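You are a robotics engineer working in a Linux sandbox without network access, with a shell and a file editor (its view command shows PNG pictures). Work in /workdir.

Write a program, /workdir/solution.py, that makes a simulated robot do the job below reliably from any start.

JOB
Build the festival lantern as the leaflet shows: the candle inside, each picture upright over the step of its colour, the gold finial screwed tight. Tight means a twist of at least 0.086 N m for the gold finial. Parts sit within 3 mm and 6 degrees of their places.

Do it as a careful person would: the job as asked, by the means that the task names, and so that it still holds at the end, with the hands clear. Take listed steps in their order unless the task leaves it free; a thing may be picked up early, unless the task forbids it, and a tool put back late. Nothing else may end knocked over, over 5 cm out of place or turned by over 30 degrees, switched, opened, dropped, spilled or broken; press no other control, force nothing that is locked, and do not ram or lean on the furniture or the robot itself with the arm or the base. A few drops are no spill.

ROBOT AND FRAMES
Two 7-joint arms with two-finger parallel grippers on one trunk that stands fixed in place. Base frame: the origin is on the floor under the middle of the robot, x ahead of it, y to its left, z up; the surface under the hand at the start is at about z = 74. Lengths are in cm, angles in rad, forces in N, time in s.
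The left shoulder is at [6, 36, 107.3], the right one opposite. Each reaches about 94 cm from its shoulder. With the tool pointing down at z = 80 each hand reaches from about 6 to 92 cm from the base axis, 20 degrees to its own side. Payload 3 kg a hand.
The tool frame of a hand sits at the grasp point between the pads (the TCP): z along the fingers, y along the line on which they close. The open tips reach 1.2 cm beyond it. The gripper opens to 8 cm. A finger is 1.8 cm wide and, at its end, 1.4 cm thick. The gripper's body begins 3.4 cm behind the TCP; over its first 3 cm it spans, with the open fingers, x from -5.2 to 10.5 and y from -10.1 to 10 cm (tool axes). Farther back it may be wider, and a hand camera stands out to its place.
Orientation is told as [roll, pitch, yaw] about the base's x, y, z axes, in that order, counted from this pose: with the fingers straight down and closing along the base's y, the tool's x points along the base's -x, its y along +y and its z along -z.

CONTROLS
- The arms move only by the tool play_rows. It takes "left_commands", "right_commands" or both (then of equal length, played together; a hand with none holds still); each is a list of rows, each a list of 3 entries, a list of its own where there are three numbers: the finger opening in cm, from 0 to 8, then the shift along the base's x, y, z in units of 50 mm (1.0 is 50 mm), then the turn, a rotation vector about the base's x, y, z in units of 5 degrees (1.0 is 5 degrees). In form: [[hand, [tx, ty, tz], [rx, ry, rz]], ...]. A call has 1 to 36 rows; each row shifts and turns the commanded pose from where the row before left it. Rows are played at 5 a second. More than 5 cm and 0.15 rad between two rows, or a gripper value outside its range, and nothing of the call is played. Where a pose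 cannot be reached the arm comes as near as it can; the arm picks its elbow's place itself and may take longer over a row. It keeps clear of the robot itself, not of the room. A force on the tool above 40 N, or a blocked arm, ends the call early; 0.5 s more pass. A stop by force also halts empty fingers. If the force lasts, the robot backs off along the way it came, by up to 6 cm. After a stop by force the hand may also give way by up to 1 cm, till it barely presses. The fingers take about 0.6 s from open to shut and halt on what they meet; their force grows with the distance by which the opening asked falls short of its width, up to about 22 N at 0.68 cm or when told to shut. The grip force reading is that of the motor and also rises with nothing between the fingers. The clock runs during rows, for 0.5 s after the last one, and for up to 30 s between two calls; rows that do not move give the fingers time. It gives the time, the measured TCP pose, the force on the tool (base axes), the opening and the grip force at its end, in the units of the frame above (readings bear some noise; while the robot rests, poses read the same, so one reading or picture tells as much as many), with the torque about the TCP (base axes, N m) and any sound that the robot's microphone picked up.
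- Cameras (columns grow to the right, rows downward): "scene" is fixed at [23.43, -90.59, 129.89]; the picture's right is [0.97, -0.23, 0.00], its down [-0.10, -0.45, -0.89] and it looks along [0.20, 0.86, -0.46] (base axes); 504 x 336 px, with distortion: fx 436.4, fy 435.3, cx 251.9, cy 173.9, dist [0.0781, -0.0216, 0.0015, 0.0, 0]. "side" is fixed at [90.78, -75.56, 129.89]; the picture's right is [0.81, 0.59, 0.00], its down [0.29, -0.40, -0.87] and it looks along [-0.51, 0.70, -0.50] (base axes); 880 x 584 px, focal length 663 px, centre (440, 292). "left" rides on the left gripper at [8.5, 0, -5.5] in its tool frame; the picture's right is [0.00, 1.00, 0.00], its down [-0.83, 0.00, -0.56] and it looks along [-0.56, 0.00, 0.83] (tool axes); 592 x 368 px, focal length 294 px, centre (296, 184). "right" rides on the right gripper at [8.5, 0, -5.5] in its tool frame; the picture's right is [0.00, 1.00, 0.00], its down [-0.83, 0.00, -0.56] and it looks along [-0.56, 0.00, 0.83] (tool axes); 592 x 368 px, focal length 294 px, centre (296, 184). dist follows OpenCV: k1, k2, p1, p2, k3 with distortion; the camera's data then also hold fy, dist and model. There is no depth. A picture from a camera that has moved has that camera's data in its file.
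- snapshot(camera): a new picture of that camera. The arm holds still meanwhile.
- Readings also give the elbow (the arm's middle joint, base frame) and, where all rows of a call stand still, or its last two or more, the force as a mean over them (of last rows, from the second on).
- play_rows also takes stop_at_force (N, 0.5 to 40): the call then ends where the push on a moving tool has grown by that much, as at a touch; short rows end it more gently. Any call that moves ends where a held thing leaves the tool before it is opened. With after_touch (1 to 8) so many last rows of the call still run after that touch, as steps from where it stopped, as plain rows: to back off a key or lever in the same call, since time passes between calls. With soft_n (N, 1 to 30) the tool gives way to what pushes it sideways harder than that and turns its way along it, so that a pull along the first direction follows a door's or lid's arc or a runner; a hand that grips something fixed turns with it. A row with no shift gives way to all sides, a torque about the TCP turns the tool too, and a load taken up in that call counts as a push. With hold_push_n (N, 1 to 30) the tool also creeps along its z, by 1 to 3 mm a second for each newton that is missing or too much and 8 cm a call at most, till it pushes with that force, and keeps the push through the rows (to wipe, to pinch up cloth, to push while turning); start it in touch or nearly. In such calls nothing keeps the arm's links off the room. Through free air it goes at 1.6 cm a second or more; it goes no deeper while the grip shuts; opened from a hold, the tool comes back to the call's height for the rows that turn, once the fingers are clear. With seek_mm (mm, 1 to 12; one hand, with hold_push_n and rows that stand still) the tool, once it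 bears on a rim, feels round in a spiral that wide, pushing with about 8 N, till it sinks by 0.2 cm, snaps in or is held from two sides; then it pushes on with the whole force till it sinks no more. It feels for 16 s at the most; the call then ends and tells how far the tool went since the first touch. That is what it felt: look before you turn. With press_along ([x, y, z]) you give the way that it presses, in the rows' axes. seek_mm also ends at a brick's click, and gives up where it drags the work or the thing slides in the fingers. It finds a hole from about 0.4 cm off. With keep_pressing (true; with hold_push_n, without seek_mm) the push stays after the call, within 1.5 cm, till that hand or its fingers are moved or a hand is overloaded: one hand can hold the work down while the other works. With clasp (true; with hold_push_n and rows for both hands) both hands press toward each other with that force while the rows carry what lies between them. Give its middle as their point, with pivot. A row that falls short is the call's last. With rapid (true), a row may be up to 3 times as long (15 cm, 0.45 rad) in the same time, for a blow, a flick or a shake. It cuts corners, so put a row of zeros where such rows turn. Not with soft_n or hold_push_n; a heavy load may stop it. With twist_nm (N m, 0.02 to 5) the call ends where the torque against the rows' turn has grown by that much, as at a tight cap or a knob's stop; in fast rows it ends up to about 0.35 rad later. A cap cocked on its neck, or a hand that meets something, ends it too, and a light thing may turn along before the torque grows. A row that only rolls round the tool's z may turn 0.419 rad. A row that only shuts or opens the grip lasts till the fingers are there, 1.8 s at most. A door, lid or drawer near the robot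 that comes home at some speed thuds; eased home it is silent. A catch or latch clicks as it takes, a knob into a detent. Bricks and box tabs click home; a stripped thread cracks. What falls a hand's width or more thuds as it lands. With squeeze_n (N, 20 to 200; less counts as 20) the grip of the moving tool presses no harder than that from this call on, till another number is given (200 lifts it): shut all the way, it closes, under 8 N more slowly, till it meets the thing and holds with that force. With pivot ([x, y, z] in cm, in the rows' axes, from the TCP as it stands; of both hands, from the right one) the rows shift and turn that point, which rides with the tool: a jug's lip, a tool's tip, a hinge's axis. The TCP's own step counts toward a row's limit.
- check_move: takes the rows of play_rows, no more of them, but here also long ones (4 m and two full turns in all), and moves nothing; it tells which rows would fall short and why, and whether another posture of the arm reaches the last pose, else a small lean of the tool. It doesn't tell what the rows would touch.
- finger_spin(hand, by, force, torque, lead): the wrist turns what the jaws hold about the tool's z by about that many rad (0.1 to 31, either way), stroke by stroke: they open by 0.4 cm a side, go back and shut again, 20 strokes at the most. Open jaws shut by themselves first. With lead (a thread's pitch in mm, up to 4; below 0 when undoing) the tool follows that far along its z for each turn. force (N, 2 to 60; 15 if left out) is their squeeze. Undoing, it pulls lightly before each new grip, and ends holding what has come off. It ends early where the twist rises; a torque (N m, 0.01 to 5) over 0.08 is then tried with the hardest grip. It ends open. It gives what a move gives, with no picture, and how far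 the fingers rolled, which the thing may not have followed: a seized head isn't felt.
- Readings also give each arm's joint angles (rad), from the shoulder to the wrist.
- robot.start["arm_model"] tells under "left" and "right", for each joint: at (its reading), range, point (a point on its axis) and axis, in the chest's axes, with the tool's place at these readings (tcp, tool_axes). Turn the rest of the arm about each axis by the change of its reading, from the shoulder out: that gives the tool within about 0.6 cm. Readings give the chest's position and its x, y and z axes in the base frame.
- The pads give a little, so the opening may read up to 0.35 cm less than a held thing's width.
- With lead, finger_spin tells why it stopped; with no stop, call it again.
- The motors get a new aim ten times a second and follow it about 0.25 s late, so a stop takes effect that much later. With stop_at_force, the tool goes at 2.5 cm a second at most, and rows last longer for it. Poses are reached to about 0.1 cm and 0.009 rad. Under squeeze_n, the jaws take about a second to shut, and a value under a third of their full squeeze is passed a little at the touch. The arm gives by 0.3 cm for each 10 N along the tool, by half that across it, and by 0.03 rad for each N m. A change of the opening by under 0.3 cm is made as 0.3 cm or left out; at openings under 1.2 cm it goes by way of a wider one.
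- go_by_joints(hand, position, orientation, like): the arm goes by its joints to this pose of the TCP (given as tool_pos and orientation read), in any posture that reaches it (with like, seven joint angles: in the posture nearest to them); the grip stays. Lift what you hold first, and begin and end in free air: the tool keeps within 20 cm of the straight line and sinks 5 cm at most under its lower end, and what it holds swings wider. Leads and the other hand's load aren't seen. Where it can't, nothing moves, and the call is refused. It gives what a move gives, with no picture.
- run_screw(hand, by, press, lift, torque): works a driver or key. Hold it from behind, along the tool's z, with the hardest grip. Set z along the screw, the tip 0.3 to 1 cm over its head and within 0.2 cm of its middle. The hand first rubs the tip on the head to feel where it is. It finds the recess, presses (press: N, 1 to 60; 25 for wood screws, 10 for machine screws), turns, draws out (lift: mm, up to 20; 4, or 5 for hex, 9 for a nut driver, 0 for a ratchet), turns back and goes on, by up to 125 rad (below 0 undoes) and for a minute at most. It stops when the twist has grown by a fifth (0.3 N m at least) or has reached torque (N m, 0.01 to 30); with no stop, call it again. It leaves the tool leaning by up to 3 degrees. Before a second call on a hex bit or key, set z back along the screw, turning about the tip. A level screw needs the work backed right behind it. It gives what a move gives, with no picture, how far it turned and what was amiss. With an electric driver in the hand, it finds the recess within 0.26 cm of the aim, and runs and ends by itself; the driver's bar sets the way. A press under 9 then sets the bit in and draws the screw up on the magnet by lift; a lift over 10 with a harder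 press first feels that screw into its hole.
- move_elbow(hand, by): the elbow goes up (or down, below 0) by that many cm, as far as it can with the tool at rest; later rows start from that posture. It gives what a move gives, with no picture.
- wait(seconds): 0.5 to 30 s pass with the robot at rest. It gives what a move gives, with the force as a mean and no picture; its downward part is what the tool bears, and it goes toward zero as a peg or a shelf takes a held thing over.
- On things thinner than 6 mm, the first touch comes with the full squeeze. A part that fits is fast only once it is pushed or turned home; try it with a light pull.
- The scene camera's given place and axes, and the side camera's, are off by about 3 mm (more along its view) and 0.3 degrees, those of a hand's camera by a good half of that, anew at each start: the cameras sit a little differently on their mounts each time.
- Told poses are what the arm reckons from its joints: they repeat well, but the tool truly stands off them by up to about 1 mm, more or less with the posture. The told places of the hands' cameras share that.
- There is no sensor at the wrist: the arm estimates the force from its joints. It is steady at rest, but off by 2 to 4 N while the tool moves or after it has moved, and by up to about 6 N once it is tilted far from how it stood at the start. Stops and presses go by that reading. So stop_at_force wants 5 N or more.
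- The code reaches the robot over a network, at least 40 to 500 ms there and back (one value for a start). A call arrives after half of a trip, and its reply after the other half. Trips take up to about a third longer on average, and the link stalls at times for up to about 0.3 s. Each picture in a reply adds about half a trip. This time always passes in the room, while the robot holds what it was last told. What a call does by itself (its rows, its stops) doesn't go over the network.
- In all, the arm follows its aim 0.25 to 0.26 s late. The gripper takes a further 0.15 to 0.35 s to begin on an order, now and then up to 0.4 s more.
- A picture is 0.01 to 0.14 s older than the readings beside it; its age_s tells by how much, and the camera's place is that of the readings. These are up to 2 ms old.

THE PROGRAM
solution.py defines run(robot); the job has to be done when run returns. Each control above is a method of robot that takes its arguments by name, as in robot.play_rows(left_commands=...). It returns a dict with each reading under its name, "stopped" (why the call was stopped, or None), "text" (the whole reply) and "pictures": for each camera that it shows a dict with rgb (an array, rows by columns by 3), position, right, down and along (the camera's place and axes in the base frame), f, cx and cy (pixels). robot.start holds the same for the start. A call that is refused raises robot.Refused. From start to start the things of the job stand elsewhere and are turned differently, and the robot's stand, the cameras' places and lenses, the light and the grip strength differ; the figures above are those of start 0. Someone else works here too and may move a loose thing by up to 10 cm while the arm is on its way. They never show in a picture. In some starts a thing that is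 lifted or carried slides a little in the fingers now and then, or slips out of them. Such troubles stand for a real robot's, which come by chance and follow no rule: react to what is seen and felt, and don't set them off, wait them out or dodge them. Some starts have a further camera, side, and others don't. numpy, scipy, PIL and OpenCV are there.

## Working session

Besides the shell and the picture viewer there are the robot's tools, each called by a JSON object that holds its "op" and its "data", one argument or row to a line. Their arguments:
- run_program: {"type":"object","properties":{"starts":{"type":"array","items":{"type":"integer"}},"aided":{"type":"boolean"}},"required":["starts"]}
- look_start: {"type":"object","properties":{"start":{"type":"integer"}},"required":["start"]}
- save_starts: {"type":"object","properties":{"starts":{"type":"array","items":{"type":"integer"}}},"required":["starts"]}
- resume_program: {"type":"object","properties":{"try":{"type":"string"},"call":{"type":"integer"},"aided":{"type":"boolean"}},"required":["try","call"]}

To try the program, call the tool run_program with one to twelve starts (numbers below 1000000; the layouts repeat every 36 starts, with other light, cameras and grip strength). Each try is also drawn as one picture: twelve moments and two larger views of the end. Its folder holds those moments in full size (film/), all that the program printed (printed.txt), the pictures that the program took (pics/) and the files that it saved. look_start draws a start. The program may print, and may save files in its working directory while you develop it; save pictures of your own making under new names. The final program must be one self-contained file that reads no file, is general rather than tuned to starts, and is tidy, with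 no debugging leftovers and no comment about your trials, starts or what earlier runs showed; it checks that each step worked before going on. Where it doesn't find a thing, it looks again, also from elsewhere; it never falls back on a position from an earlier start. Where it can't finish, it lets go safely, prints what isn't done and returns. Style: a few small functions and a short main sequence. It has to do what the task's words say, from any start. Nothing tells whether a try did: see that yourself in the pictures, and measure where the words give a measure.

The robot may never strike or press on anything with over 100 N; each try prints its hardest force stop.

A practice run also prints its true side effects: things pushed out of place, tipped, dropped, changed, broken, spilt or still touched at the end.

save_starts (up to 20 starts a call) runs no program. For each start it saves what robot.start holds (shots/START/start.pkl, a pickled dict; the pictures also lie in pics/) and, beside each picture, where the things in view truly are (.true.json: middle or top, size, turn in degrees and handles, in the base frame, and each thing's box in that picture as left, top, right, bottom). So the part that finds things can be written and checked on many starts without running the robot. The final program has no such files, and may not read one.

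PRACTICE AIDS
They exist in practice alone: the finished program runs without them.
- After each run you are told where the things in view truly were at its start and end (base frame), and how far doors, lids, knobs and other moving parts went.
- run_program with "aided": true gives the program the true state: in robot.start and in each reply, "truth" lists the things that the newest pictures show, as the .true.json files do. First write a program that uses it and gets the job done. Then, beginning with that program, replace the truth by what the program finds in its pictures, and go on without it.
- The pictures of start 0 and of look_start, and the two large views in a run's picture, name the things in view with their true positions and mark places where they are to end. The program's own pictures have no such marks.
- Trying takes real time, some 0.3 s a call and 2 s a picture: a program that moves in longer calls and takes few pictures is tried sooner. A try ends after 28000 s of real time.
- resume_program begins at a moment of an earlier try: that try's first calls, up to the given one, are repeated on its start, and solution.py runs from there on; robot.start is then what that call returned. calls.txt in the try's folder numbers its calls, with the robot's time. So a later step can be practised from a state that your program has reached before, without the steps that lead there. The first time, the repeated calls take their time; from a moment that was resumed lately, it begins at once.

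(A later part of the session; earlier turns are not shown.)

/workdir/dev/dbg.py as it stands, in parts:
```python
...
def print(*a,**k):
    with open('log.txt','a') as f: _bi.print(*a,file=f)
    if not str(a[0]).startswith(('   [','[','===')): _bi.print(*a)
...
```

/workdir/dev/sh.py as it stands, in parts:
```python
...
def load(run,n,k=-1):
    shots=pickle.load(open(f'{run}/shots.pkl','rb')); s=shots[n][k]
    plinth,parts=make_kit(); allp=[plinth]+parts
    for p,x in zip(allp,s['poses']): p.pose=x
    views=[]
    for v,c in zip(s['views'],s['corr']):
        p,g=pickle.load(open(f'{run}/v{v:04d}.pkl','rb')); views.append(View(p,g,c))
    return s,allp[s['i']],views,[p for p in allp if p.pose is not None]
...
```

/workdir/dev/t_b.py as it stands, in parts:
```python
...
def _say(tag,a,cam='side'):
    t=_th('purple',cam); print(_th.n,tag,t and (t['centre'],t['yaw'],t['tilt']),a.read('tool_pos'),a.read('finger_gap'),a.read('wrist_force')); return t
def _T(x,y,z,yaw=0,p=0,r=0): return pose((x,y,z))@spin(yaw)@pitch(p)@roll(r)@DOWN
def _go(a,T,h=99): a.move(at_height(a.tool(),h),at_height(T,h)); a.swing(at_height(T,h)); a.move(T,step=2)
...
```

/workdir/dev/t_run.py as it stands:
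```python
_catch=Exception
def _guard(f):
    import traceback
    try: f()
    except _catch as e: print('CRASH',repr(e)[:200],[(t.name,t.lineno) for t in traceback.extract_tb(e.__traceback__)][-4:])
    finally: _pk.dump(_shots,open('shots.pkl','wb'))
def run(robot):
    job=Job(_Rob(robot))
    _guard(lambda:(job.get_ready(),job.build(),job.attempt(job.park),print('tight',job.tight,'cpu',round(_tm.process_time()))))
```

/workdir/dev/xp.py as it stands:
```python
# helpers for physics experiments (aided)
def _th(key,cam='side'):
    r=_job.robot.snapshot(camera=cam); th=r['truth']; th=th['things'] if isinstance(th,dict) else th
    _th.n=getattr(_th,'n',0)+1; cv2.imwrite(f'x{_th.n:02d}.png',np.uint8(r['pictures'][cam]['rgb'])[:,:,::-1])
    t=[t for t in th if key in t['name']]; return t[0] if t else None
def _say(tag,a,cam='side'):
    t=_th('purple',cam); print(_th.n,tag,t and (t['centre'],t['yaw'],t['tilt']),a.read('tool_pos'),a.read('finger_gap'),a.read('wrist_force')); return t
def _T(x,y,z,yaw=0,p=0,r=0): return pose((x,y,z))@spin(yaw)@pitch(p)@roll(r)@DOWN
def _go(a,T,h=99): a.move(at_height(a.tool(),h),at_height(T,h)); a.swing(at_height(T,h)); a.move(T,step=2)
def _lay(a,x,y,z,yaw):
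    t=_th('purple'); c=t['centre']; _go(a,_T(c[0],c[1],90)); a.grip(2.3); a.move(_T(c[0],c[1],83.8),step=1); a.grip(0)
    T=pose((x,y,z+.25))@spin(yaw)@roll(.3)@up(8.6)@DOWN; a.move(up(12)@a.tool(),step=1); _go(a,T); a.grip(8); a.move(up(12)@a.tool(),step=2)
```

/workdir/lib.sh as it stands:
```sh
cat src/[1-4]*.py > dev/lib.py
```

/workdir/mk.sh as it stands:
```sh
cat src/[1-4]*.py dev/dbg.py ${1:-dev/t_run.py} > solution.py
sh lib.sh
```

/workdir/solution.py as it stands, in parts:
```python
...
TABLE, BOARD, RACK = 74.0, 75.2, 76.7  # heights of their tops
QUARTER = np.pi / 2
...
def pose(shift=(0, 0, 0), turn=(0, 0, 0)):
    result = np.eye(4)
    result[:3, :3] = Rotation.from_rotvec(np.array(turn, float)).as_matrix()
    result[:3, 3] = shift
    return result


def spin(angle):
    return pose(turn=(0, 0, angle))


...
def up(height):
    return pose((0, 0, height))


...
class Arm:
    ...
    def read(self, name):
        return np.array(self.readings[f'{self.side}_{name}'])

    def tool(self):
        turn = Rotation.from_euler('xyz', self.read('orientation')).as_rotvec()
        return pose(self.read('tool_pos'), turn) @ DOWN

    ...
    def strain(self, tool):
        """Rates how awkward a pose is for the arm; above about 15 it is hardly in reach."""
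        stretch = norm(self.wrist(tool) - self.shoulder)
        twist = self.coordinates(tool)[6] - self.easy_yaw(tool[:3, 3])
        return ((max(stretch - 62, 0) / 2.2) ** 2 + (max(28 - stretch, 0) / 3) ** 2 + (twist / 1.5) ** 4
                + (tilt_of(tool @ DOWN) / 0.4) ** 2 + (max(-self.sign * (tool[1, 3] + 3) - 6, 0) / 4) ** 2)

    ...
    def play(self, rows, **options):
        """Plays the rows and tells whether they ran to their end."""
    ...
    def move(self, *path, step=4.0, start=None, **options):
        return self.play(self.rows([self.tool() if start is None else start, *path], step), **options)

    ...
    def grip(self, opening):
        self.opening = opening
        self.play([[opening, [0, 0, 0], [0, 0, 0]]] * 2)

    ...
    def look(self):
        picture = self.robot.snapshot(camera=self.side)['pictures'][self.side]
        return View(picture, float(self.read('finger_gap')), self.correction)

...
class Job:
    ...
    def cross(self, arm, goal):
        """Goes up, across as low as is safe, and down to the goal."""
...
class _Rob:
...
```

View /workdir/start0/pics/000_side.png

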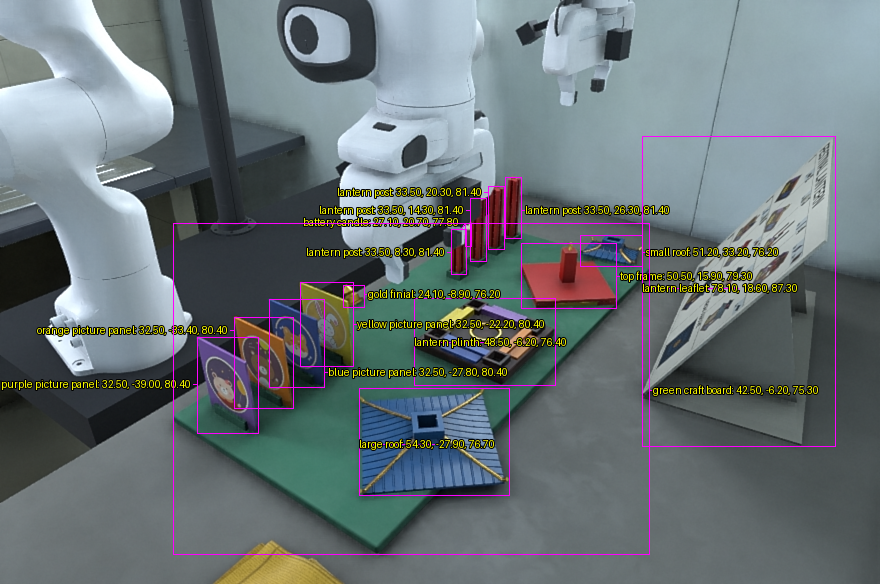

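```bash
cd /workdir; ls runs; python - <<'E'
import json,glob
d=json.load(open(glob.glob('shots/0/pics/*side*.true.json')[0]))
for t in (d['things'] if isinstance(d,dict) else d): print({k:v for k,v in t.items() if k!='box'})
E
grep -h "left the fingers" runs/*/log.txt | grep -v SETBACK | sort | uniq -c
```

```text
003_start0
004_start0
005_start6
006_start0
007_start0
008_start3
009_start3
009_start4
009_start7
009_start9
010_start0
011_start1
011_start11
011_start14
011_start19
011_start2
011_start21
011_start31
011_start33
011_start34
011_start35
011_start6
011_start8
012_start7
013_start7
014_start7
015_start7
016_start7
017_start7
018_start7
019_start7
020_start7
021_start7
022_start7
023_start7
024_start7
025_start7
026_start7
027_start7
028_start7
029_start7
030_start0
030_start2
030_start3
030_start5
031_start5
033_start0
033_start1
033_start3
033_start30
033_start33
033_start5
033_start6
033_start8
034_start33
035_start33
036_start33
037_start33
038_start33
sima
simb
{'name': 'lantern plinth', 'centre': [48.5, -6.2, 76.4], 'size': [15.0, 15.0, 2.4], 'yaw': -90.0, 'tilt': 0, 'foot_top_z': [75.2, 77.6]}
{'name': 'battery candle', 'centre': [27.1, 20.7, 77.8], 'size': [3.8, 3.8, 5.3], 'yaw': -80.0, 'tilt': 0, 'foot_top_z': [75.2, 80.5]}
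{'name': 'lantern post', 'centre': [33.5, 26.3, 81.4], 'size': [1.8, 1.8, 12.4], 'yaw': -90.0, 'tilt': 0, 'foot_top_z': [75.2, 87.6]}
{'name': 'lantern post', 'centre': [33.5, 20.3, 81.4], 'size': [1.8, 1.8, 12.4], 'yaw': -90.0, 'tilt': 0, 'foot_top_z': [75.2, 87.6]}
{'name': 'lantern post', 'centre': [33.5, 14.3, 81.4], 'size': [1.8, 1.8, 12.4], 'yaw': -90.0, 'tilt': 0, 'foot_top_z': [75.2, 87.6]}
{'name': 'lantern post', 'centre': [33.5, 8.3, 81.4], 'size': [1.8, 1.8, 12.4], 'yaw': -90.0, 'tilt': 0, 'foot_top_z': [75.2, 87.6]}
{'name': 'yellow picture panel', 'centre': [32.5, -22.2, 80.4], 'size': [8.8, 0.3, 10.5], 'yaw': 0.0, 'tilt': 0, 'foot_top_z': [75.2, 85.7]}
{'name': 'blue picture panel', 'centre': [32.5, -27.8, 80.4], 'size': [8.8, 0.3, 10.5], 'yaw': 0.0, 'tilt': 0, 'foot_top_z': [75.2, 85.7]}
{'name': 'orange picture panel', 'centre': [32.5, -33.4, 80.4], 'size': [8.8, 0.3, 10.5], 'yaw': 0.0, 'tilt': 0, 'foot_top_z': [75.2, 85.7]}
{'name': 'purple picture panel', 'centre': [32.5, -39.0, 80.4], 'size': [8.8, 0.3, 10.5], 'yaw': 0.0, 'tilt': 0, 'foot_top_z': [75.2, 85.7]}
{'name': 'top frame', 'centre': [50.5, 15.9, 79.3], 'size': [13.0, 13.0, 8.2], 'yaw': 41.0, 'tilt': 0, 'foot_top_z': [75.2, 83.3]}
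{'name': 'large roof', 'centre': [54.3, -27.9, 76.7], 'size': [15.6, 15.6, 3.0], 'yaw': 132.0, 'tilt': 0, 'foot_top_z': [75.2, 78.2]}
{'name': 'small roof', 'centre': [51.2, 33.2, 76.2], 'size': [9.2, 9.2, 2.8], 'yaw': -78.0, 'tilt': 9, 'foot_top_z': [74.0, 78.5]}
{'name': 'gold finial', 'centre': [24.1, -8.9, 76.2], 'size': [3.2, 3.4, 3.2], 'yaw': 64.0, 'tilt': 31, 'foot_top_z': [73.7, 78.8]}
{'name': 'green craft board', 'centre': [42.5, -6.2, 75.3], 'size': [74.0, 34.0, 2.6], 'yaw': -90.0, 'tilt': 0, 'foot_top_z': [74.0, 76.6]}
{'name': 'lantern leaflet', 'centre': [78.1, 18.6, 87.3], 'size': [42.0, 19.3, 26.5], 'yaw': -82.0, 'tilt': 0, 'foot_top_z': [74.0, 100.5]}
      1 Setback: the finial left the fingers.
      2 Setback: the orange panel left the fingers.
      3 Setback: the post left the fingers.
      1 Setback: the purple panel left the fingers.
      1 Setback: the small roof left the fingers.
      1 Setback: the yellow panel left the fingers.
```

```bash
cd /workdir; for f in $(grep -l "left the fingers" runs/0*/log.txt); do echo "== $f"; grep -n -B3 -A1 "Setback: .*left the fingers" $f | cut -c1-210; done
```

```text
== runs/015_start7/log.txt
51-   [191] STOP stopped in row 4 (right hand): the held thing left the tool; the commanded pose is now the [([1.8, 0.4, 0.0], [38.76, -23.72, 98.35])] None
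52-[191] line_up SETBACK the orange panel left the fingers
53-[191] install SETBACK the orange panel left the fingers
54:Setback: the orange panel left the fingers.
55-   [201] search lantern 1.35 at [51.841  3.699 82.182] tilt 0.1 yaw -88.9 | err [-0.06  0.1   5.78] yaw 0.1 tilt 0.1/0
== runs/027_start7/log.txt
13-   [353] STOP stopped in row 9 (left hand): the held thing left the tool; the commanded pose is now the  [([-0.9, 0.7, 0.2], [50.49, 17.96, 101.75])] None
14-[353] line_up SETBACK the small roof left the fingers
15-[353] install SETBACK the small roof left the fingers
16:Setback: the small roof left the fingers.
17-   [362] search lantern 1.05 at [51.822  3.699 85.901] tilt 0.1 yaw -88.8 | err [ 5.02 -4.8   3.1 ] yaw 0.2 tilt 0.1/0
== runs/030_start0/log.txt
68-   [91] STOP stopped in row 6 (right hand): the held thing left the tool; the commanded pose is now the [([-0.2, 0.4, -0.8], [35.07, 18.64, 100.84])] None
69-[91] line_up SETBACK the post left the fingers
70-[91] install SETBACK the post left the fingers
71:Setback: the post left the fingers.
72-   [101] search lantern 1.59 at [48.506 -6.097 82.096] tilt 0.2 yaw -90.0 | err [0.01 0.1  5.7 ] yaw 0.0 tilt 0.2/0
--
347-   [477] STOP stopped in row 6 (left hand): the held thing left the tool; the commanded pose is now the  [([-0.7, 0.4, -0.9], [24.15, -8.82, 93.07])] None
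348-[477] line_up SETBACK the finial left the fingers
349-[477] install SETBACK the finial left the fingers
350:Setback: the finial left the fingers.
== runs/030_start3/log.txt
179-   [246] STOP stopped in row 5 (left hand): the held thing left the tool; the commanded pose is now the  [([0.2, -2.3, 1.1], [31.81, -21.95, 96.9])] None
180-[246] line_up SETBACK the yellow panel left the fingers
181-[246] install SETBACK the yellow panel left the fingers
182:Setback: the yellow panel left the fingers.
183-   [255] search lantern 1.27 at [47.88  -5.995 82.054] tilt 0.2 yaw -89.6 | err [0.08 0.   5.65] yaw 0.4 tilt 0.2/0
== runs/033_start0/log.txt
71-   [90] STOP stopped in row 1 (left hand): the held thing left the tool; the commanded pose is now the  [([-1.0, 0.3, -0.1], [33.43, 14.26, 89.31])] None
72-[90] line_up SETBACK the post left the fingers
73-[90] install SETBACK the post left the fingers
74:Setback: the post left the fingers.
75-   [99] search lantern 1.64 at [48.408 -6.063 82.097] tilt 0.3 yaw -89.9 | err [-0.09  0.14  5.7 ] yaw 0.1 tilt 0.3/0
== runs/033_start3/log.txt
137-   [180] STOP stopped in row 5 (right hand): the held thing left the tool; the commanded pose is now the [([-1.4, 0.2, -0.3], [31.82, -33.17, 97.55])] None
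138-[180] line_up SETBACK the orange panel left the fingers
139-[180] install SETBACK the orange panel left the fingers
140:Setback: the orange panel left the fingers.
141-   [182] move_elbow right [0.5, -39.3, 139.3] t: 273.3 | left_tool_pos: [48.05, 37.98, 117.03] | left_orientation: [0.00
== runs/033_start6/log.txt
40-   [52] STOP stopped in row 10 (left hand): the held thing left the tool; the commanded pose is now the [([0.4, 0.1, 0.8], [40.14, 26.52, 100.92])] None
41-[52] line_up SETBACK the post left the fingers
42-[52] install SETBACK the post left the fingers
43:Setback: the post left the fingers.
44-   [61] search lantern 1.68 at [48.66   2.078 78.694] tilt 0.1 yaw 104.5 | err [0.06 0.08 2.29] yaw -0.5 tilt 0.1/0
--
203-   [235] STOP stopped in row 8 (right hand): the held thing left the tool; the commanded pose is now the [([-1.4, -2.2, -1.0], [37.78, -22.65, 98.6])] None
204-[235] line_up SETBACK the purple panel left the fingers
205-[235] install SETBACK the purple panel left the fingers
206:Setback: the purple panel left the fingers.
207-   [245] search lantern 1.56 at [48.747  2.012 82.026] tilt 0.1 yaw 104.6 | err [0.15 0.01 5.63] yaw -0.4 tilt 0.1/0
```

```bash
cd /workdir; ls runs/033_start6 | head -30; ls runs/033_start6 | wc -l; tail -5 runs/033_start5/calls.txt | cut -c1-200; grep -c . runs/033_start5/calls.txt; tail -3 runs/033_start5/log.txt | cut -c1-200; du -sh runs; df -h . | tail -1
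```

```text
calls.txt
ck0014.pkl
ck0037.pkl
ck0061.pkl
ck0083.pkl
ck0113.pkl
ck0130.pkl
ck0142.pkl
ck0171.pkl
ck0197.pkl
ck0219.pkl
ck0245.pkl
film
film.png
log.txt
pics
printed.txt
shots.pkl
solution.py
v0001.pkl
v0003.pkl
v0007.pkl
v0009.pkl
v0012.pkl
v0014.pkl
v0018.pkl
v0020.pkl
v0024.pkl
v0026.pkl
v0029.pkl
104
355 744.0 s play_rows
356 744.1 s snapshot
357 745.6 s play_rows
358 745.7 s snapshot
359 750.2 s play_rows
359
   [358] fit finial d=[ 0.08   0.05  -0.236 -0.008  0.008  0.001] out=0.93/179 det=0.86/490 | err [-0.08  0.14  0.02] yaw 23.6 tilt 0.5/0
[358] tighten tight [ 0.081  0.05   0.014 -0.008  0.008  0.001]
tight True cpu 87
2.4G	runs
/dev/vda        252G  4.2G   78G   6% /
```

```bash
cd /workdir; for r in 036 037; do echo "== $r"; sed -n '/^def run/,$p' runs/${r}_start33/solution.py | cut -c1-260; cut -c1-170 runs/${r}_start33/log.txt | grep -v "^ *\[" | head -24; done
```

```text
== 036
def run(robot):
    r=_Rob(robot); r.start=dict(robot.start); job=Job(r); L,R=job.arms
    t=_say('now',R); E=np.array(t['centre'])+(5.25,0,-.1); scoop(R,E,np.array([1.,0,0]),10.5,TABLE)
1 now ([56.4, -20.9, 75.3], 90.0, 90) tool [ 57.97 -21.25  86.57] gap 3.95 f [-1.5 -0.2 -0.1]
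c [ 1.036  0.    -1.878]
2 down ([56.4, -20.9, 75.3], 90.0, 90) tool [ 61.63 -20.9   76.58] gap 3.56 f [-3.8 -0.8  1. ]
3 in ([56.1, -20.9, 75.3], 90.0, 90) tool [ 60.04 -20.91  76.66] gap 3.56 f [-1.3 -2.6  2.9]
4 arc3 ([55.6, -20.9, 75.3], 90.0, 90) tool [ 59.32 -20.87  78.87] gap 3.56 f [-2.6 -1.7  0.2]
5 arc6 ([55.6, -20.9, 75.3], 90.0, 90) tool [ 57.45 -20.88  81.65] gap 3.56 f [-2.8 -1.9 -0.3]
6 arc10 ([55.6, -20.9, 75.3], 90.0, 90) tool [ 53.62 -20.93  83.01] gap 3.56 f [-2.1 -2.9 -0.7]
7 shut ([55.6, -20.9, 75.3], 90.0, 90) tool [ 53.63 -20.92  83.03] gap 0.0 f [-1.6 -1.7 -0.4]
8 lift ([55.6, -20.9, 75.3], 90.0, 90) tool [ 53.65 -20.95  86.06] gap 0.0 f [-2.  -1.2 -0.8]
== 037
def run(robot):
    r=_Rob(robot); r.start=dict(robot.start); job=Job(r); L,a=job.arms
    t=_say('now',a); u=np.array([1.,0,0])
    for phi,g in ((.3,7.9),(.5,7.9),(.65,7.9),(.78,7.9)):
        if t['centre'][0]<57.2:
            a.grip(4); _go(a,_T(t['centre'][0]-2,-21,77.3,QUARTER),84); a.move(up(-1)@a.tool(),step=.15,stop_at_force=5); a.move(pose((57.7-t['centre'][0],0,0))@a.tool(),step=.4,hold_push_n=4); a.move(up(3)@a.tool()); t=_say('dragged',a)
        E=np.array(t['centre'])+(5.25,0,-.1)
        R0=spin(-QUARTER)@roll(-phi)@DOWN; c=put(R0,(0,g/2,1.24)); R0=R0@spin(np.pi); at=lambda p:pose(p-c)@R0
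        a.grip(g); _go(a,at(np.r_[(E+u)[:2],76]),84); s=a.look().tool; a.move(up(-2.2)@s,start=s,step=.1,stop_at_force=5); s=a.look().tool
        print('phi',phi,'corner height',round(s[2,3]+c[2]-TABLE,2),'expected',round(1.4*np.sin(phi),2),a.read('wrist_force'))
        a.move(up(.05)@s,pose((-1.7,0,.05))@s,start=s,step=.3); _say('in',a,'right'); s=a.look().tool
        a.move(pose((-.5,0,.5))@s,start=s,step=.1); _say('up.5',a,'right'); a.move(pose((-1.2,0,1.5))@s,step=.15); _say('up1.5',a,'right')
        a.move(pose((.8,0,.3))@s,step=.3); a.move(pose((1.5,0,5))@s); t=_say('off',a)
1 now ([56.4, -20.9, 75.3], 90.0, 90) [ 57.97 -21.25  86.57] 3.95 [-1.5 -0.2 -0.1]
2 dragged ([56.4, -20.9, 75.3], 90.0, 90) [ 54.6  -21.01  79.79] 3.95 [-1.3 -0.3  0. ]
phi 0.3 corner height 0.54 expected 0.41 [-2.9 -3.3  1.5]
3 in ([56.0, -20.9, 75.3], 90.0, 90) [ 57.54 -20.91  76.82] 7.95 [-1.9 -0.7  0.1]
4 up.5 ([55.3, -20.9, 75.3], 90.0, 90) [ 57.08 -20.91  77.29] 7.95 [-2.1 -2.  -2. ]
5 up1.5 ([54.9, -20.9, 75.3], 90.0, 90) [ 56.32 -20.92  78.37] 7.95 [-2.7 -2.  -0.5]
6 off ([54.9, -20.9, 75.3], 90.0, 90) [ 59.1  -20.86  81.9 ] 7.95 [-2.9 -1.  -0.4]
7 dragged ([54.9, -20.9, 75.3], 90.0, 90) [ 53.25 -21.    79.74] 3.95 [-1.6 -1.9 -0.5]
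phi 0.5 corner height 0.8 expected 0.67 [-2.5 -1.9  0.9]
8 in ([54.5, -20.9, 75.3], 90.0, 90) [ 56.64 -20.87  77.72] 7.95 [-1.7 -1.8 -0.1]
9 up.5 ([53.9, -20.9, 75.3], 90.0, 90) [ 56.36 -20.94  78.29] 7.97 [-0.9 -2.3  1.8]
10 up1.5 ([53.6, -20.9, 75.3], 90.0, 90) [ 55.23 -20.78  79.22] 7.95 [-2.4 -1.6 -1.4]
11 off ([53.6, -20.9, 75.3], 90.0, 90) [ 58.26 -20.87  82.82] 7.95 [-3.9 -2.  -0.2]
12 dragged ([53.8, -20.9, 75.3], 90.0, 90) [ 53.7  -21.03  79.79] 3.95 [-0.4 -0.3  0.5]
phi 0.65 corner height 1.0 expected 0.85 [-3.2 -3.2  2. ]
13 in ([53.5, -21.0, 75.3], 90.0, 90) [ 56.56 -21.05  78.33] 7.99 [14.  -1.8 -5.5]
14 up.5 ([53.3, -21.0, 75.3], 90.0, 90) [ 55.92 -20.93  79.04] 7.99 [ 5.6 -3.4 -0.9]
15 up1.5 ([53.1, -21.0, 75.3], 90.0, 90) [ 54.93 -20.99  79.74] 7.95 [-0.8 -1.6 -0.4]
16 off ([53.1, -21.0, 75.3], 90.0, 90) [ 58.11 -21.05  83.46] 7.95 [-2.6 -1.7 -0.3]
17 dragged ([53.3, -21.0, 75.3], 90.0, 90) [ 55.69 -20.98  79.79] 3.95 [-2.1  1.9 -0.9]
phi 0.78 corner height 1.12 expected 0.98 [-5.  -3.3  1.9]
18 in ([53.3, -21.0, 75.3], 90.0, 90) [ 56.7  -21.02  79.07] 7.99 [11.7 -3.8  2.8]
19 up.5 ([53.3, -21.0, 75.3], 90.0, 90) [ 56.19 -21.05  79.51] 7.99 [12.8 -3.  -1.5]
20 up1.5 ([52.5, -20.9, 75.3], 90.0, 90) [ 54.72 -20.85  80.4 ] 7.95 [-3.9 -3.2  0.7]
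```

```bash
cd /workdir; cat > dev/t_a.py <<'E'
def scoop(a,E,u,L,phi,e,th0=0,margin=.25,log=True):
    Z=np.array([0,0,1.]); zt=-np.cos(phi)*Z-np.sin(phi)*u; A=np.cos(phi)*u-np.sin(phi)*Z
    R=np.eye(4); R[:3,:3]=np.column_stack([np.cross(A,zt),A,zt])
    if a.strain(pose(E)@R@spin(np.pi))<a.strain(pose(E)@R): R=R@spin(np.pi)
    Q=E-L*(np.cos(th0)*u+np.sin(th0)*Z)
    gap=lambda th:(.3+e*np.cos(th+phi))/np.sin(th+phi)
    at=lambda th,g:pose(Q+L*(np.cos(th)*u+np.sin(th)*Z)-A*g/2-zt*(1.2-e))@R
    g0=min(gap(th0)+margin+.2/np.sin(th0+phi),8); T=pose(A*margin)@at(th0,g0); print('g0',g0,gap(th0))
    a.grip(g0); _go(a,up(2.5)@T,86); a.move(T,start=a.look().tool,step=.2,stop_at_force=6); _say('placed',a,'right')
    a.grip(0); s=a.tool(); _say('shut',a,'right')
    ths=np.linspace(th0,QUARTER-phi,21); P=[at(t,gap(t)) for t in ths]
    for k in (0,2,4,8,12,16):
        n={0:2,2:4}.get(k,k+4); a.move(*P[k+1:n+1],step=.4); _say(f'th {np.degrees(ths[n]):.0f} g {gap(ths[n]):.1f}',a,'side')
    a.move(up(2)@a.tool(),step=.5); return _say('lift',a,'right')
def run(robot):
    r=_Rob(robot); r.start=dict(robot.start); job=Job(r); L,a=job.arms
    t=_say('now',a); u=np.array([1.,0,0])
    scoop(a,np.r_[t['centre'][0]+5.25,t['centre'][1],BOARD],u,10.5,.2,.8)
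E
cat dev/xp.py dev/t_a.py > dev/t_b.py; sh mk.sh dev/t_b.py; python -c "import ast;ast.parse(open('solution.py').read())"
```

```text
(no output)
```

{"op": "resume_program", "data": {
  "try": "035_start33",
  "call": 57,
  "aided": true
}}

```text
start 33: the program ran to its end; ended at 114 s after 24 calls; force stops 1, the hardest at 40 N; side effects: none; picture: runs/039_start33/film.png
truly, at the start (base frame, cm): lantern plinth middle [48.6, -7.3, 76.4], turned -91.0 degrees; battery candle middle [29.3, -6.8, 77.8], turned 78.0 degrees; lantern post middle [34.1, 25.4, 81.4], turned -91.0 degrees; lantern post middle [34.0, 19.4, 81.4], turned -91.0 degrees; lantern post middle [33.9, 13.4, 81.4], turned -91.0 degrees; lantern post middle [33.8, 7.4, 81.4], turned -91.0 degrees; yellow picture panel middle [32.4, -23.1, 80.4], turned -1.0 degrees; blue picture panel middle [32.3, -28.7, 80.4], turned -1.0 degrees; orange picture panel middle [32.2, -34.2, 80.4], turned -1.0 degrees; purple picture panel middle [32.1, -39.8, 80.4], turned -1.0 degrees; top frame middle [49.5, 9.4, 79.3], turned -97.0 degrees; large roof middle [52.3, -37.2, 76.7], turned 24.0 degrees; small roof middle [42.3, 30.8, 76.4], turned 9.0 degrees; gold finial middle [23.7, -30.0, 76.2], turned -50.0 degrees; lantern leaflet middle [72.4, 13.3, 87.3], turned -92.0 degrees; green craft board middle [42.6, -7.2, 75.3], turned -91.0 degrees
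truly, at the end (base frame, cm): lantern plinth middle [48.6, -5.3, 76.4], turned -93.0 degrees; battery candle middle [29.3, -6.8, 77.8], turned 78.0 degrees; lantern post middle [34.1, 25.4, 81.4], turned -91.0 degrees; lantern post middle [34.0, 19.4, 81.4], turned -91.0 degrees; lantern post middle [33.9, 13.4, 81.4], turned -91.0 degrees; lantern post middle [33.8, 7.4, 81.4], turned -91.0 degrees; yellow picture panel middle [32.4, -23.1, 80.4], turned -1.0 degrees; blue picture panel middle [32.3, -28.7, 80.4], turned -1.0 degrees; orange picture panel middle [32.2, -34.3, 80.4], turned -1.0 degrees; purple picture panel middle [53.2, -21.0, 75.3], turned 92.0 degrees; top frame middle [49.5, 9.4, 79.3], turned -97.0 degrees; large roof middle [52.3, -37.2, 76.7], turned 24.0 degrees; small roof middle [42.3, 30.8, 76.4], turned 9.0 degrees; gold finial middle [23.7, -30.0, 76.2], turned -49.0 degrees; green craft board middle [42.6, -7.2, 75.3], turned -91.0 degrees; yellow t-shirt middle [61.6, -56.1, 75.2], its own corners (two of the hem, then the upper outer ends) [[49.1, -49.0, 74.2], [50.4, -48.7, 75.2], [59.2, -57.2, 75.6], [59.7, -58.8, 74.5]], the middle of its top edge [51.9, -63.3, 74.9], 25% lying open
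1 now ([56.4, -20.9, 75.3], 90.0, 90) [ 57.97 -21.25  86.57] 3.95 [-1.5 -0.2 -0.1]
g0 6.713268674305687 5.456570764771218
2 placed ([56.4, -20.9, 75.3], 90.0, 90) [ 58.71 -20.91  76.18] 6.73 [-3.5 -1.   2.6]
3 shut ([53.3, -21.0, 75.3], 92.0, 90) [ 59.1  -20.87  76.68] 0.0 [-2.9 -1.2  1.2]
4 th 8 g 3.2 ([53.2, -21.0, 75.3], 92.0, 90) [ 60.05 -20.94  77.33] 0.0 [-3.1 -1.1 -1.1]
5 th 16 g 2.2 ([53.2, -21.0, 75.3], 92.0, 90) [ 60.33 -20.83  78.66] 0.0 [-2.6 -1.  -2.6]
6 th 31 g 1.3 ([53.2, -21.0, 75.3], 92.0, 90) [ 59.48 -20.95  81.17] 0.0 [-0.9 -1.2 -1.2]
7 th 47 g 0.8 ([53.2, -21.0, 75.3], 92.0, 90) [ 57.97 -20.86  83.35] 0.0 [-1.2 -1.6 -0.9]
8 th 63 g 0.5 ([53.2, -21.0, 75.3], 92.0, 90) [ 55.82 -20.91  84.94] 0.0 [-1.7 -0.4  0.6]
9 th 79 g 0.3 ([53.2, -21.0, 75.3], 92.0, 90) [ 53.16 -20.96  85.93] 0.0 [-1.  -1.5 -1.3]
10 lift ([53.2, -21.0, 75.3], 92.0, 90) [ 53.13 -20.94  87.97] 0.0 [-1.6 -0.6 -0.2]
```

```bash
cd /workdir; grep STOP runs/039_start33/log.txt | cut -c1-300; python -c "
import cv2,numpy as np
a=[cv2.imread(f'runs/039_start33/x0{k}.png') for k in (2,3)]; cv2.imwrite('/tmp/m.png',np.hstack(a))"
```

```text
   [9] STOP stopped in row 1 (right hand): the force on the tool passed its limit at 40 N (the reading [([-2.9, -1.2, 1.2], [59.1, -20.87, 76.68])] None
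```

View /tmp/m.png

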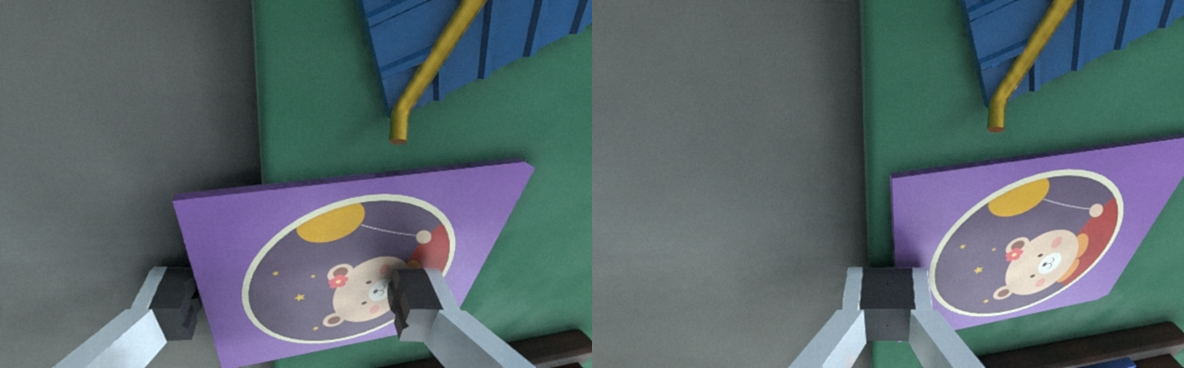

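```bash
cd /workdir; cut -c1-200 runs/038_start33/log.txt | tail -14; cat > dev/t_a.py <<'E'
def scoop(a,E,u,L,phi,e,th0=0,margin=.2,over=.25):
    Z=np.array([0,0,1.]); zt=-np.cos(phi)*Z-np.sin(phi)*u; A=np.cos(phi)*u-np.sin(phi)*Z
    R=np.eye(4); R[:3,:3]=np.column_stack([np.cross(A,zt),A,zt])
    if a.strain(pose(E)@R@spin(np.pi))<a.strain(pose(E)@R): R=R@spin(np.pi)
    Q=E-L*(np.cos(th0)*u+np.sin(th0)*Z)
    gap=lambda th:(.3+e*np.cos(th+phi))/np.sin(th+phi)
    at=lambda th,g:pose(Q+L*(np.cos(th)*u+np.sin(th)*Z)-A*g/2-zt*(1.2-e))@R
    g0=min(gap(th0)+margin,8); T=pose(A*margin)@at(th0,g0); print('g0',g0,gap(th0))
    a.grip(g0); _go(a,up(2.5)@T,86); a.move(T,start=a.look().tool,step=.2,stop_at_force=6); _say('placed',a,'right')
    s=T; ths=np.linspace(th0,QUARTER-phi,2000); g=g0
    for n in range(20):
        g=g-.4
        if g<1.2: break
        th=ths[np.argmin(abs(gap(ths)-g))]; a.opening=g; s2=up(-over)@at(th,g)
        rows=a.rows([s,s2],.3); a.play(rows); s=s2
        _say(f'th {np.degrees(th):.0f} g {g:.1f} z {s[2,3]:.2f}',a,'right')
    a.grip(0); _say('shut',a,'right')
    ths=np.linspace(th,QUARTER-phi,13); P=[up(-over)@at(t,gap(t)) for t in ths]
    for k in (0,4,8):
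        a.move(*P[k+1:k+5],step=.4); _say(f'th {np.degrees(ths[k+4]):.0f} g {gap(ths[k+4]):.1f}',a,'right')
    a.move(up(2)@a.tool(),step=.5); return _say('lift',a,'right')
def run(robot):
    r=_Rob(robot); r.start=dict(robot.start); job=Job(r); L,a=job.arms
    t=_say('now',a); u=np.array([1.,0,0])
    scoop(a,np.r_[t['centre'][0]+5.25,t['centre'][1],BOARD],u,10.5,.2,.8)
E
cat dev/xp.py dev/t_a.py > dev/t_b.py; sh mk.sh dev/t_b.py; python -c "import ast;ast.parse(open('solution.py').read())"
```

```text
   [44] STOP stopped in row 3 (right hand): the force on the tool passed its limit at 40 N (the reading [([-1.6, -0.8, 1.4], [53.95, -21.0, 76.75])] None
drag 1.8000000000000043 10 [-5.4 -0.1 10.6]
6 dragged ([55.8, -20.7, 75.3], 90.0, 90) [ 53.95 -21.    76.75] 3.95 [-1.6 -0.8  1.4]
   [52] STOP stopped in row 16 (right hand): the force on the tool changed by as much as was asked; the [([-2.8, -1.6, 3.6], [61.12, -20.61, 76.54])] None
7 pinched ([55.6, -20.7, 75.8], 90.0, 97) [ 60.75 -20.64  76.26] 1.11 [-1.5 -2.9  9.7]
8 up1 ([54.9, -20.7, 75.3], 89.0, 90) [ 60.24 -20.66  76.78] 0.9 [-3.7  0.7 -0.9]
9 up3 ([54.6, -20.7, 75.3], 89.0, 90) [ 59.74 -20.75  78.7 ] 0.0 [-5.  -2.3 -1.7]
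   [83] STOP stopped in row 6 (right hand): the force on the tool changed by as much as was asked; the  [([-1.8, -0.6, 2.2], [52.69, -20.96, 76.76])] None
drag 3.0 10 [-5.  -1.9 12. ]
10 dragged ([57.4, -20.6, 75.3], 89.0, 90) [ 55.58 -20.95  76.74] 3.98 [-8.4  0.   8. ]
   [93] STOP stopped in row 18 (right hand): the force on the tool changed by as much as was asked; the [([-2.9, -1.0, 1.7], [62.41, -20.56, 76.22])] None
11 pinched ([58.0, -20.6, 75.8], 89.0, 109) [ 62.08 -20.6   75.94] 0.99 [-3.6  0.   5.3]
12 up1 ([57.9, -20.6, 75.6], 89.0, 99) [ 61.82 -20.58  76.68] 0.97 [-2.7 -1.7 -1.3]
13 up3 ([57.9, -20.6, 75.3], 89.0, 90) [ 61.25 -20.64  78.63] 0.0 [-1.5 -2.  -0.6]
```

{"op": "resume_program", "data": {
  "try": "035_start33",
  "call": 57,
  "aided": true
}}

```text
start 33: the program ran to its end; ended at 125 s after 40 calls; force stops 0; side effects: none; picture: runs/040_start33/film.png
truly, at the start (base frame, cm): lantern plinth middle [48.6, -7.3, 76.4], turned -91.0 degrees; battery candle middle [29.3, -6.8, 77.8], turned 78.0 degrees; lantern post middle [34.1, 25.4, 81.4], turned -91.0 degrees; lantern post middle [34.0, 19.4, 81.4], turned -91.0 degrees; lantern post middle [33.9, 13.4, 81.4], turned -91.0 degrees; lantern post middle [33.8, 7.4, 81.4], turned -91.0 degrees; yellow picture panel middle [32.4, -23.1, 80.4], turned -1.0 degrees; blue picture panel middle [32.3, -28.7, 80.4], turned -1.0 degrees; orange picture panel middle [32.2, -34.2, 80.4], turned -1.0 degrees; purple picture panel middle [32.1, -39.8, 80.4], turned -1.0 degrees; top frame middle [49.5, 9.4, 79.3], turned -97.0 degrees; large roof middle [52.3, -37.2, 76.7], turned 24.0 degrees; small roof middle [42.3, 30.8, 76.4], turned 9.0 degrees; gold finial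 middle [23.7, -30.0, 76.2], turned -50.0 degrees; lantern leaflet middle [72.4, 13.3, 87.3], turned -92.0 degrees; green craft board middle [42.6, -7.2, 75.3], turned -91.0 degrees
truly, at the end (base frame, cm): lantern plinth middle [48.6, -5.3, 76.4], turned -93.0 degrees; battery candle middle [29.3, -6.8, 77.8], turned 78.0 degrees; lantern post middle [34.1, 25.4, 81.4], turned -91.0 degrees; lantern post middle [34.0, 19.4, 81.4], turned -91.0 degrees; lantern post middle [33.9, 13.4, 81.4], turned -91.0 degrees; lantern post middle [33.8, 7.4, 81.4], turned -91.0 degrees; yellow picture panel middle [32.4, -23.1, 80.4], turned -1.0 degrees; blue picture panel middle [32.3, -28.7, 80.4], turned -1.0 degrees; orange picture panel middle [32.2, -34.3, 80.4], turned -1.0 degrees; purple picture panel middle [56.0, -20.9, 75.3], turned 90.0 degrees; top frame middle [49.5, 9.4, 79.3], turned -97.0 degrees; large roof middle [52.3, -37.2, 76.7], turned 24.0 degrees; small roof middle [42.3, 30.8, 76.4], turned 9.0 degrees; gold finial middle [23.7, -30.0, 76.2], turned -49.0 degrees; green craft board middle [42.6, -7.2, 75.3], turned -91.0 degrees; yellow t-shirt middle [61.6, -56.1, 75.2], its own corners (two of the hem, then the upper outer ends) [[49.1, -49.0, 74.2], [50.4, -48.7, 75.2], [59.2, -57.2, 75.6], [59.7, -58.8, 74.5]], the middle of its top edge [51.9, -63.3, 74.9], 25% lying open
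1 now ([56.4, -20.9, 75.3], 90.0, 90) [ 57.97 -21.25  86.57] 3.95 [-1.5 -0.2 -0.1]
g0 5.656570764771218 5.456570764771218
2 placed ([56.4, -20.9, 75.3], 90.0, 90) [ 59.16 -20.99  76.14] 5.67 [-3.3 -0.4  3.3]
3 th 0 g 5.3 z 75.94 ([56.4, -20.9, 75.3], 90.0, 90) [ 59.11 -20.96  76.15] 5.33 [-5.  -0.2  8.2]
4 th 1 g 4.9 z 76.08 ([56.3, -20.9, 75.3], 90.0, 90) [ 59.31 -20.93  76.23] 4.87 [-5.5 -1.7  6.5]
5 th 3 g 4.5 z 76.25 ([56.3, -20.9, 75.3], 90.0, 90) [ 59.5  -20.95  76.24] 4.51 [-5.1 -0.3  3.6]
6 th 4 g 4.1 z 76.45 ([56.3, -20.9, 75.4], 90.0, 89) [ 59.72 -21.01  76.37] 4.05 [-3.6 -1.1 -0.1]
7 th 5 g 3.7 z 76.70 ([56.2, -20.9, 75.3], 90.0, 90) [ 59.9  -21.01  76.55] 3.65 [-2.3 -0.6  0.3]
8 th 7 g 3.3 z 77.03 ([56.0, -20.9, 75.3], 90.0, 90) [ 60.07 -21.    76.89] 3.25 [-3.1 -1.  -0.7]
9 th 10 g 2.9 z 77.45 ([56.0, -20.9, 75.3], 90.0, 90) [ 60.22 -20.96  77.34] 2.86 [-3.   0.3 -1.3]
10 th 13 g 2.5 z 77.99 ([56.0, -20.9, 75.3], 90.0, 90) [ 60.19 -20.96  77.8 ] 2.45 [-2.5 -0.3 -1. ]
11 th 18 g 2.1 z 78.72 ([56.0, -20.9, 75.3], 90.0, 90) [ 60.18 -20.96  78.59] 2.04 [-3.  -1.9 -1.9]
12 th 24 g 1.7 z 79.73 ([56.0, -20.9, 75.3], 90.0, 90) [ 60.04 -20.99  79.58] 1.65 [-2.1 -0.4 -0.6]
13 th 33 g 1.3 z 81.13 ([56.0, -20.9, 75.3], 90.0, 90) [ 59.45 -21.    80.97] 1.25 [-2.3 -0.5  0.4]
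14 shut ([56.0, -20.9, 75.3], 90.0, 90) [ 59.46 -20.96  81.  ] 0.0 [-2.2 -0.2  0.3]
15 th 48 g 0.8 ([56.0, -20.9, 75.3], 90.0, 90) [ 57.83 -20.88  83.21] 0.0 [-2.5 -0.9 -0.2]
16 th 63 g 0.5 ([56.0, -20.9, 75.3], 90.0, 90) [ 55.7  -20.96  84.72] 0.0 [-2.  -0.8  0.2]
17 th 79 g 0.3 ([56.0, -20.9, 75.3], 90.0, 90) [ 53.13 -20.91  85.63] 0.0 [-1.2 -0.8  1.5]
18 lift ([56.0, -20.9, 75.3], 90.0, 90) [ 53.16 -20.9   87.64] 0.0 [-3.2 -1.2  0.6]
```

```bash
cd /workdir; cat > dev/t_a.py <<'E'
def scoop(a,E,u,L,phi,e,th0=0,margin=.2,over=.25,push=.5,phi1=None,g0=None,per=1):
    Z=np.array([0,0,1.]); phi1=phi if phi1 is None else phi1
    Q=E-L*(np.cos(th0)*u+np.sin(th0)*Z)
    ph=lambda th:phi+(phi1-phi)*np.clip((th-th0)/.4,0,1)
    gap=lambda th:(.3+e*np.cos(th+ph(th)))/np.sin(th+ph(th))
    def at(th,g,flip):
        p=ph(th); zt=-np.cos(p)*Z-np.sin(p)*u; A=np.cos(p)*u-np.sin(p)*Z
        R=np.eye(4); R[:3,:3]=np.column_stack([np.cross(A,zt),A,zt])
        return pose(Q+L*(np.cos(th)*u+np.sin(th)*Z)-A*g/2-zt*(1.2-e))@R@spin(flip)
    flip=min((0,np.pi),key=lambda f:a.strain(at(th0,4,f)))
    g0=g0 or min(gap(th0)+margin,8); T=pose(u*margin)@at(th0,g0,flip); print('g0',g0,gap(th0))
    a.grip(g0); _go(a,up(2.5)@T,86); a.move(T,start=a.look().tool,step=.2,stop_at_force=10); _say('placed',a,'right')
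    s=T; ths=np.linspace(th0,QUARTER-phi1,2000); g=g0; rows=[]; n=0
    while g>1.5:
        g=g-.33; n+=1
        th=ths[np.argmin(abs(gap(ths)-g))]; a.opening=g; off=-u*push*(g0-g)-Z*over; s2=pose(off)@at(th,g,flip)
        r=a.rows([s,s2],.5); rows+=r+[[g,[0,0,0],[0,0,0]]]*(per-len(r)); s=s2
        if n%5==0 or g<=1.5: a.play(rows); rows=[]; t=_say(f'th {np.degrees(th):.0f} g {g:.1f} z {s[2,3]:.2f}',a,'right')
        if n>=10 and not rows and t['tilt']==90: a.grip(4); a.move(up(5)@a.tool()); return t
    a.opening=0; a.move(*[pose(off)@at(t,gap(t),flip) for t in np.linspace(th,QUARTER-phi1,9)[1:]],step=.6); _say('end',a,'right')
    a.move(up(2)@a.tool(),step=.5); return _say('lift',a,'right')
def run(robot):
    r=_Rob(robot); r.start=dict(robot.start); job=Job(r); L,a=job.arms
    t=_say('now',a); u=np.array([1.,0,0])
    def drag(t,x):
        if abs(x-t['centre'][0])<.2: return t
        a.grip(4); _go(a,_T(t['centre'][0]-2,t['centre'][1],77.3,QUARTER),84); a.move(up(-1.0)@a.tool(),step=.15,stop_at_force=5); a.play([[4,[0,0,0],[0,0,0]]]*4,hold_push_n=10)
        a.move(pose((x-t['centre'][0]+.3,0,0))@a.tool(),step=.4,hold_push_n=10); a.move(up(3)@a.tool()); return _say('dragged',a,'right')
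    for kw in (dict(phi=.2,e=.8,over=.45,push=.5),dict(phi=.15,phi1=.5,e=.8,over=.35,push=.5)):
        t=drag(t,56.8); t=scoop(a,np.r_[t['centre'][0]+5.25,t['centre'][1],BOARD],u,10.5,**kw)
        if t['tilt']<80: return
    t=drag(t,58.05); l=t['centre'][0]+5.25-59.3; th0=np.arcsin(1.2/l); print('overhang',l)
    E=np.r_[59.3-(10.5-l)*np.cos(th0),t['centre'][1],BOARD+(10.5-l)*np.sin(th0)]
    scoop(a,E,-u,10.5,-.05,1.75,th0,margin=.3,over=.3,push=.15,phi1=.3,g0=8)
E
cat dev/xp.py dev/t_a.py > dev/t_b.py; sh mk.sh dev/t_b.py; python -c "import ast;ast.parse(open('solution.py').read())"
```

```text
(no output)
```

{"op": "resume_program", "data": {
  "try": "035_start33",
  "call": 57,
  "aided": true
}}

```text
start 33: the program ran to its end; ended at 162 s after 64 calls; force stops 1, the hardest at 40 N; side effects: la cub is still touched; picture: runs/041_start33/film.png
truly, at the start (base frame, cm): lantern plinth middle [48.6, -7.3, 76.4], turned -91.0 degrees; battery candle middle [29.3, -6.8, 77.8], turned 78.0 degrees; lantern post middle [34.1, 25.4, 81.4], turned -91.0 degrees; lantern post middle [34.0, 19.4, 81.4], turned -91.0 degrees; lantern post middle [33.9, 13.4, 81.4], turned -91.0 degrees; lantern post middle [33.8, 7.4, 81.4], turned -91.0 degrees; yellow picture panel middle [32.4, -23.1, 80.4], turned -1.0 degrees; blue picture panel middle [32.3, -28.7, 80.4], turned -1.0 degrees; orange picture panel middle [32.2, -34.2, 80.4], turned -1.0 degrees; purple picture panel middle [32.1, -39.8, 80.4], turned -1.0 degrees; top frame middle [49.5, 9.4, 79.3], turned -97.0 degrees; large roof middle [52.3, -37.2, 76.7], turned 24.0 degrees; small roof middle [42.3, 30.8, 76.4], turned 9.0 degrees; gold finial middle [23.7, -30.0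, 76.2], turned -50.0 degrees; lantern leaflet middle [72.4, 13.3, 87.3], turned -92.0 degrees; green craft board middle [42.6, -7.2, 75.3], turned -91.0 degrees
truly, at the end (base frame, cm): lantern plinth middle [48.6, -5.3, 76.4], turned -93.0 degrees; battery candle middle [29.3, -6.8, 77.8], turned 78.0 degrees; lantern post middle [34.1, 25.4, 81.4], turned -91.0 degrees; lantern post middle [34.0, 19.4, 81.4], turned -91.0 degrees; lantern post middle [33.9, 13.4, 81.4], turned -91.0 degrees; lantern post middle [33.8, 7.4, 81.4], turned -91.0 degrees; yellow picture panel middle [32.4, -23.1, 80.4], turned -1.0 degrees; blue picture panel middle [32.3, -28.7, 80.4], turned -1.0 degrees; orange picture panel middle [32.2, -34.2, 80.4], turned -1.0 degrees; purple picture panel middle [62.2, -20.8, 82.5], turned 90.0 degrees; top frame middle [49.5, 9.4, 79.3], turned -97.0 degrees; large roof middle [52.3, -37.2, 76.7], turned 24.0 degrees; small roof middle [42.3, 30.8, 76.4], turned 9.0 degrees; gold finial middle [23.7, -30.0, 76.2], turned -49.0 degrees; green craft board middle [42.6, -7.2, 75.3], turned -91.0 degrees; lantern leaflet middle [72.4, 13.3, 87.3], turned -92.0 degrees
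1 now ([56.4, -20.9, 75.3], 90.0, 90) [ 57.97 -21.25  86.57] 3.95 [-1.5 -0.2 -0.1]
2 dragged ([56.8, -20.8, 75.3], 90.0, 90) [ 55.16 -20.95  79.32] 3.95 [-0.9  0.8  1. ]
g0 5.656570764771218 5.456570764771218
3 placed ([57.0, -20.9, 75.9], 90.0, 102) [ 59.51 -20.82  76.76] 5.66 [-2.2 -0.7  0. ]
4 th 4 g 4.0 z 76.28 ([56.9, -20.9, 75.8], 91.0, 100) [ 59.22 -20.83  76.85] 4.0 [-3.5 -0.3  0.9]
5 th 14 g 2.4 z 77.96 ([56.8, -20.9, 75.3], 91.0, 90) [ 58.95 -20.82  78.57] 2.32 [-1.7 -1.2 -1.6]
g0 7.5007929387874315 7.300792938787431
6 placed ([56.8, -20.9, 75.3], 91.0, 90) [ 58.58 -20.95  76.17] 7.53 [-2.2 -2.5  2.8]
7 th 1 g 5.9 z 75.94 ([56.1, -20.9, 75.3], 90.0, 90) [ 58.68 -20.96  76.24] 5.87 [-2.4 -1.   2.3]
8 th 3 g 4.2 z 76.27 ([55.2, -20.8, 75.3], 90.0, 90) [ 58.63 -20.98  76.52] 4.16 [-2.1 -1.1 -0.6]
9 dragged ([58.0, -20.8, 75.3], 90.0, 90) [ 56.3  -20.8   79.35] 4.16 [-2.3 -0.1  0.5]
overhang 3.950000000000003
g0 8 7.786435864970576
10 placed ([58.1, -20.8, 75.8], 90.0, 108) [ 56.79 -20.8   76.51] 7.95 [-2.5  0.9  5. ]
11 th 19 g 6.3 z 76.56 ([57.5, -20.8, 76.2], 89.0, 113) [ 56.72 -20.83  76.59] 6.37 [ 1.6 -1.1  3.1]
12 th 23 g 4.7 z 77.23 ([57.1, -20.8, 76.5], 89.0, 117) [ 56.22 -20.84  77.11] 4.75 [ 0.5 -0.9  0.9]
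13 th 28 g 3.0 z 78.30 ([57.7, -20.9, 76.8], 90.0, 121) [ 56.15 -20.87  78.19] 3.08 [-2.3  1.1 -0.2]
14 th 42 g 1.4 z 80.39 ([58.8, -20.7, 78.0], 90.0, 137) [ 57.04 -20.83  80.28] 1.4 [0.2 1.3 1.3]
15 end ([62.1, -20.7, 80.5], 90.0, 163) [ 61.33 -20.77  83.28] 0.29 [-3.  -0.9 -0.4]
16 lift ([62.2, -20.8, 82.5], 90.0, 163) [ 61.3  -20.83  85.26] 0.29 [ 0.2  1.8 -1.4]
```

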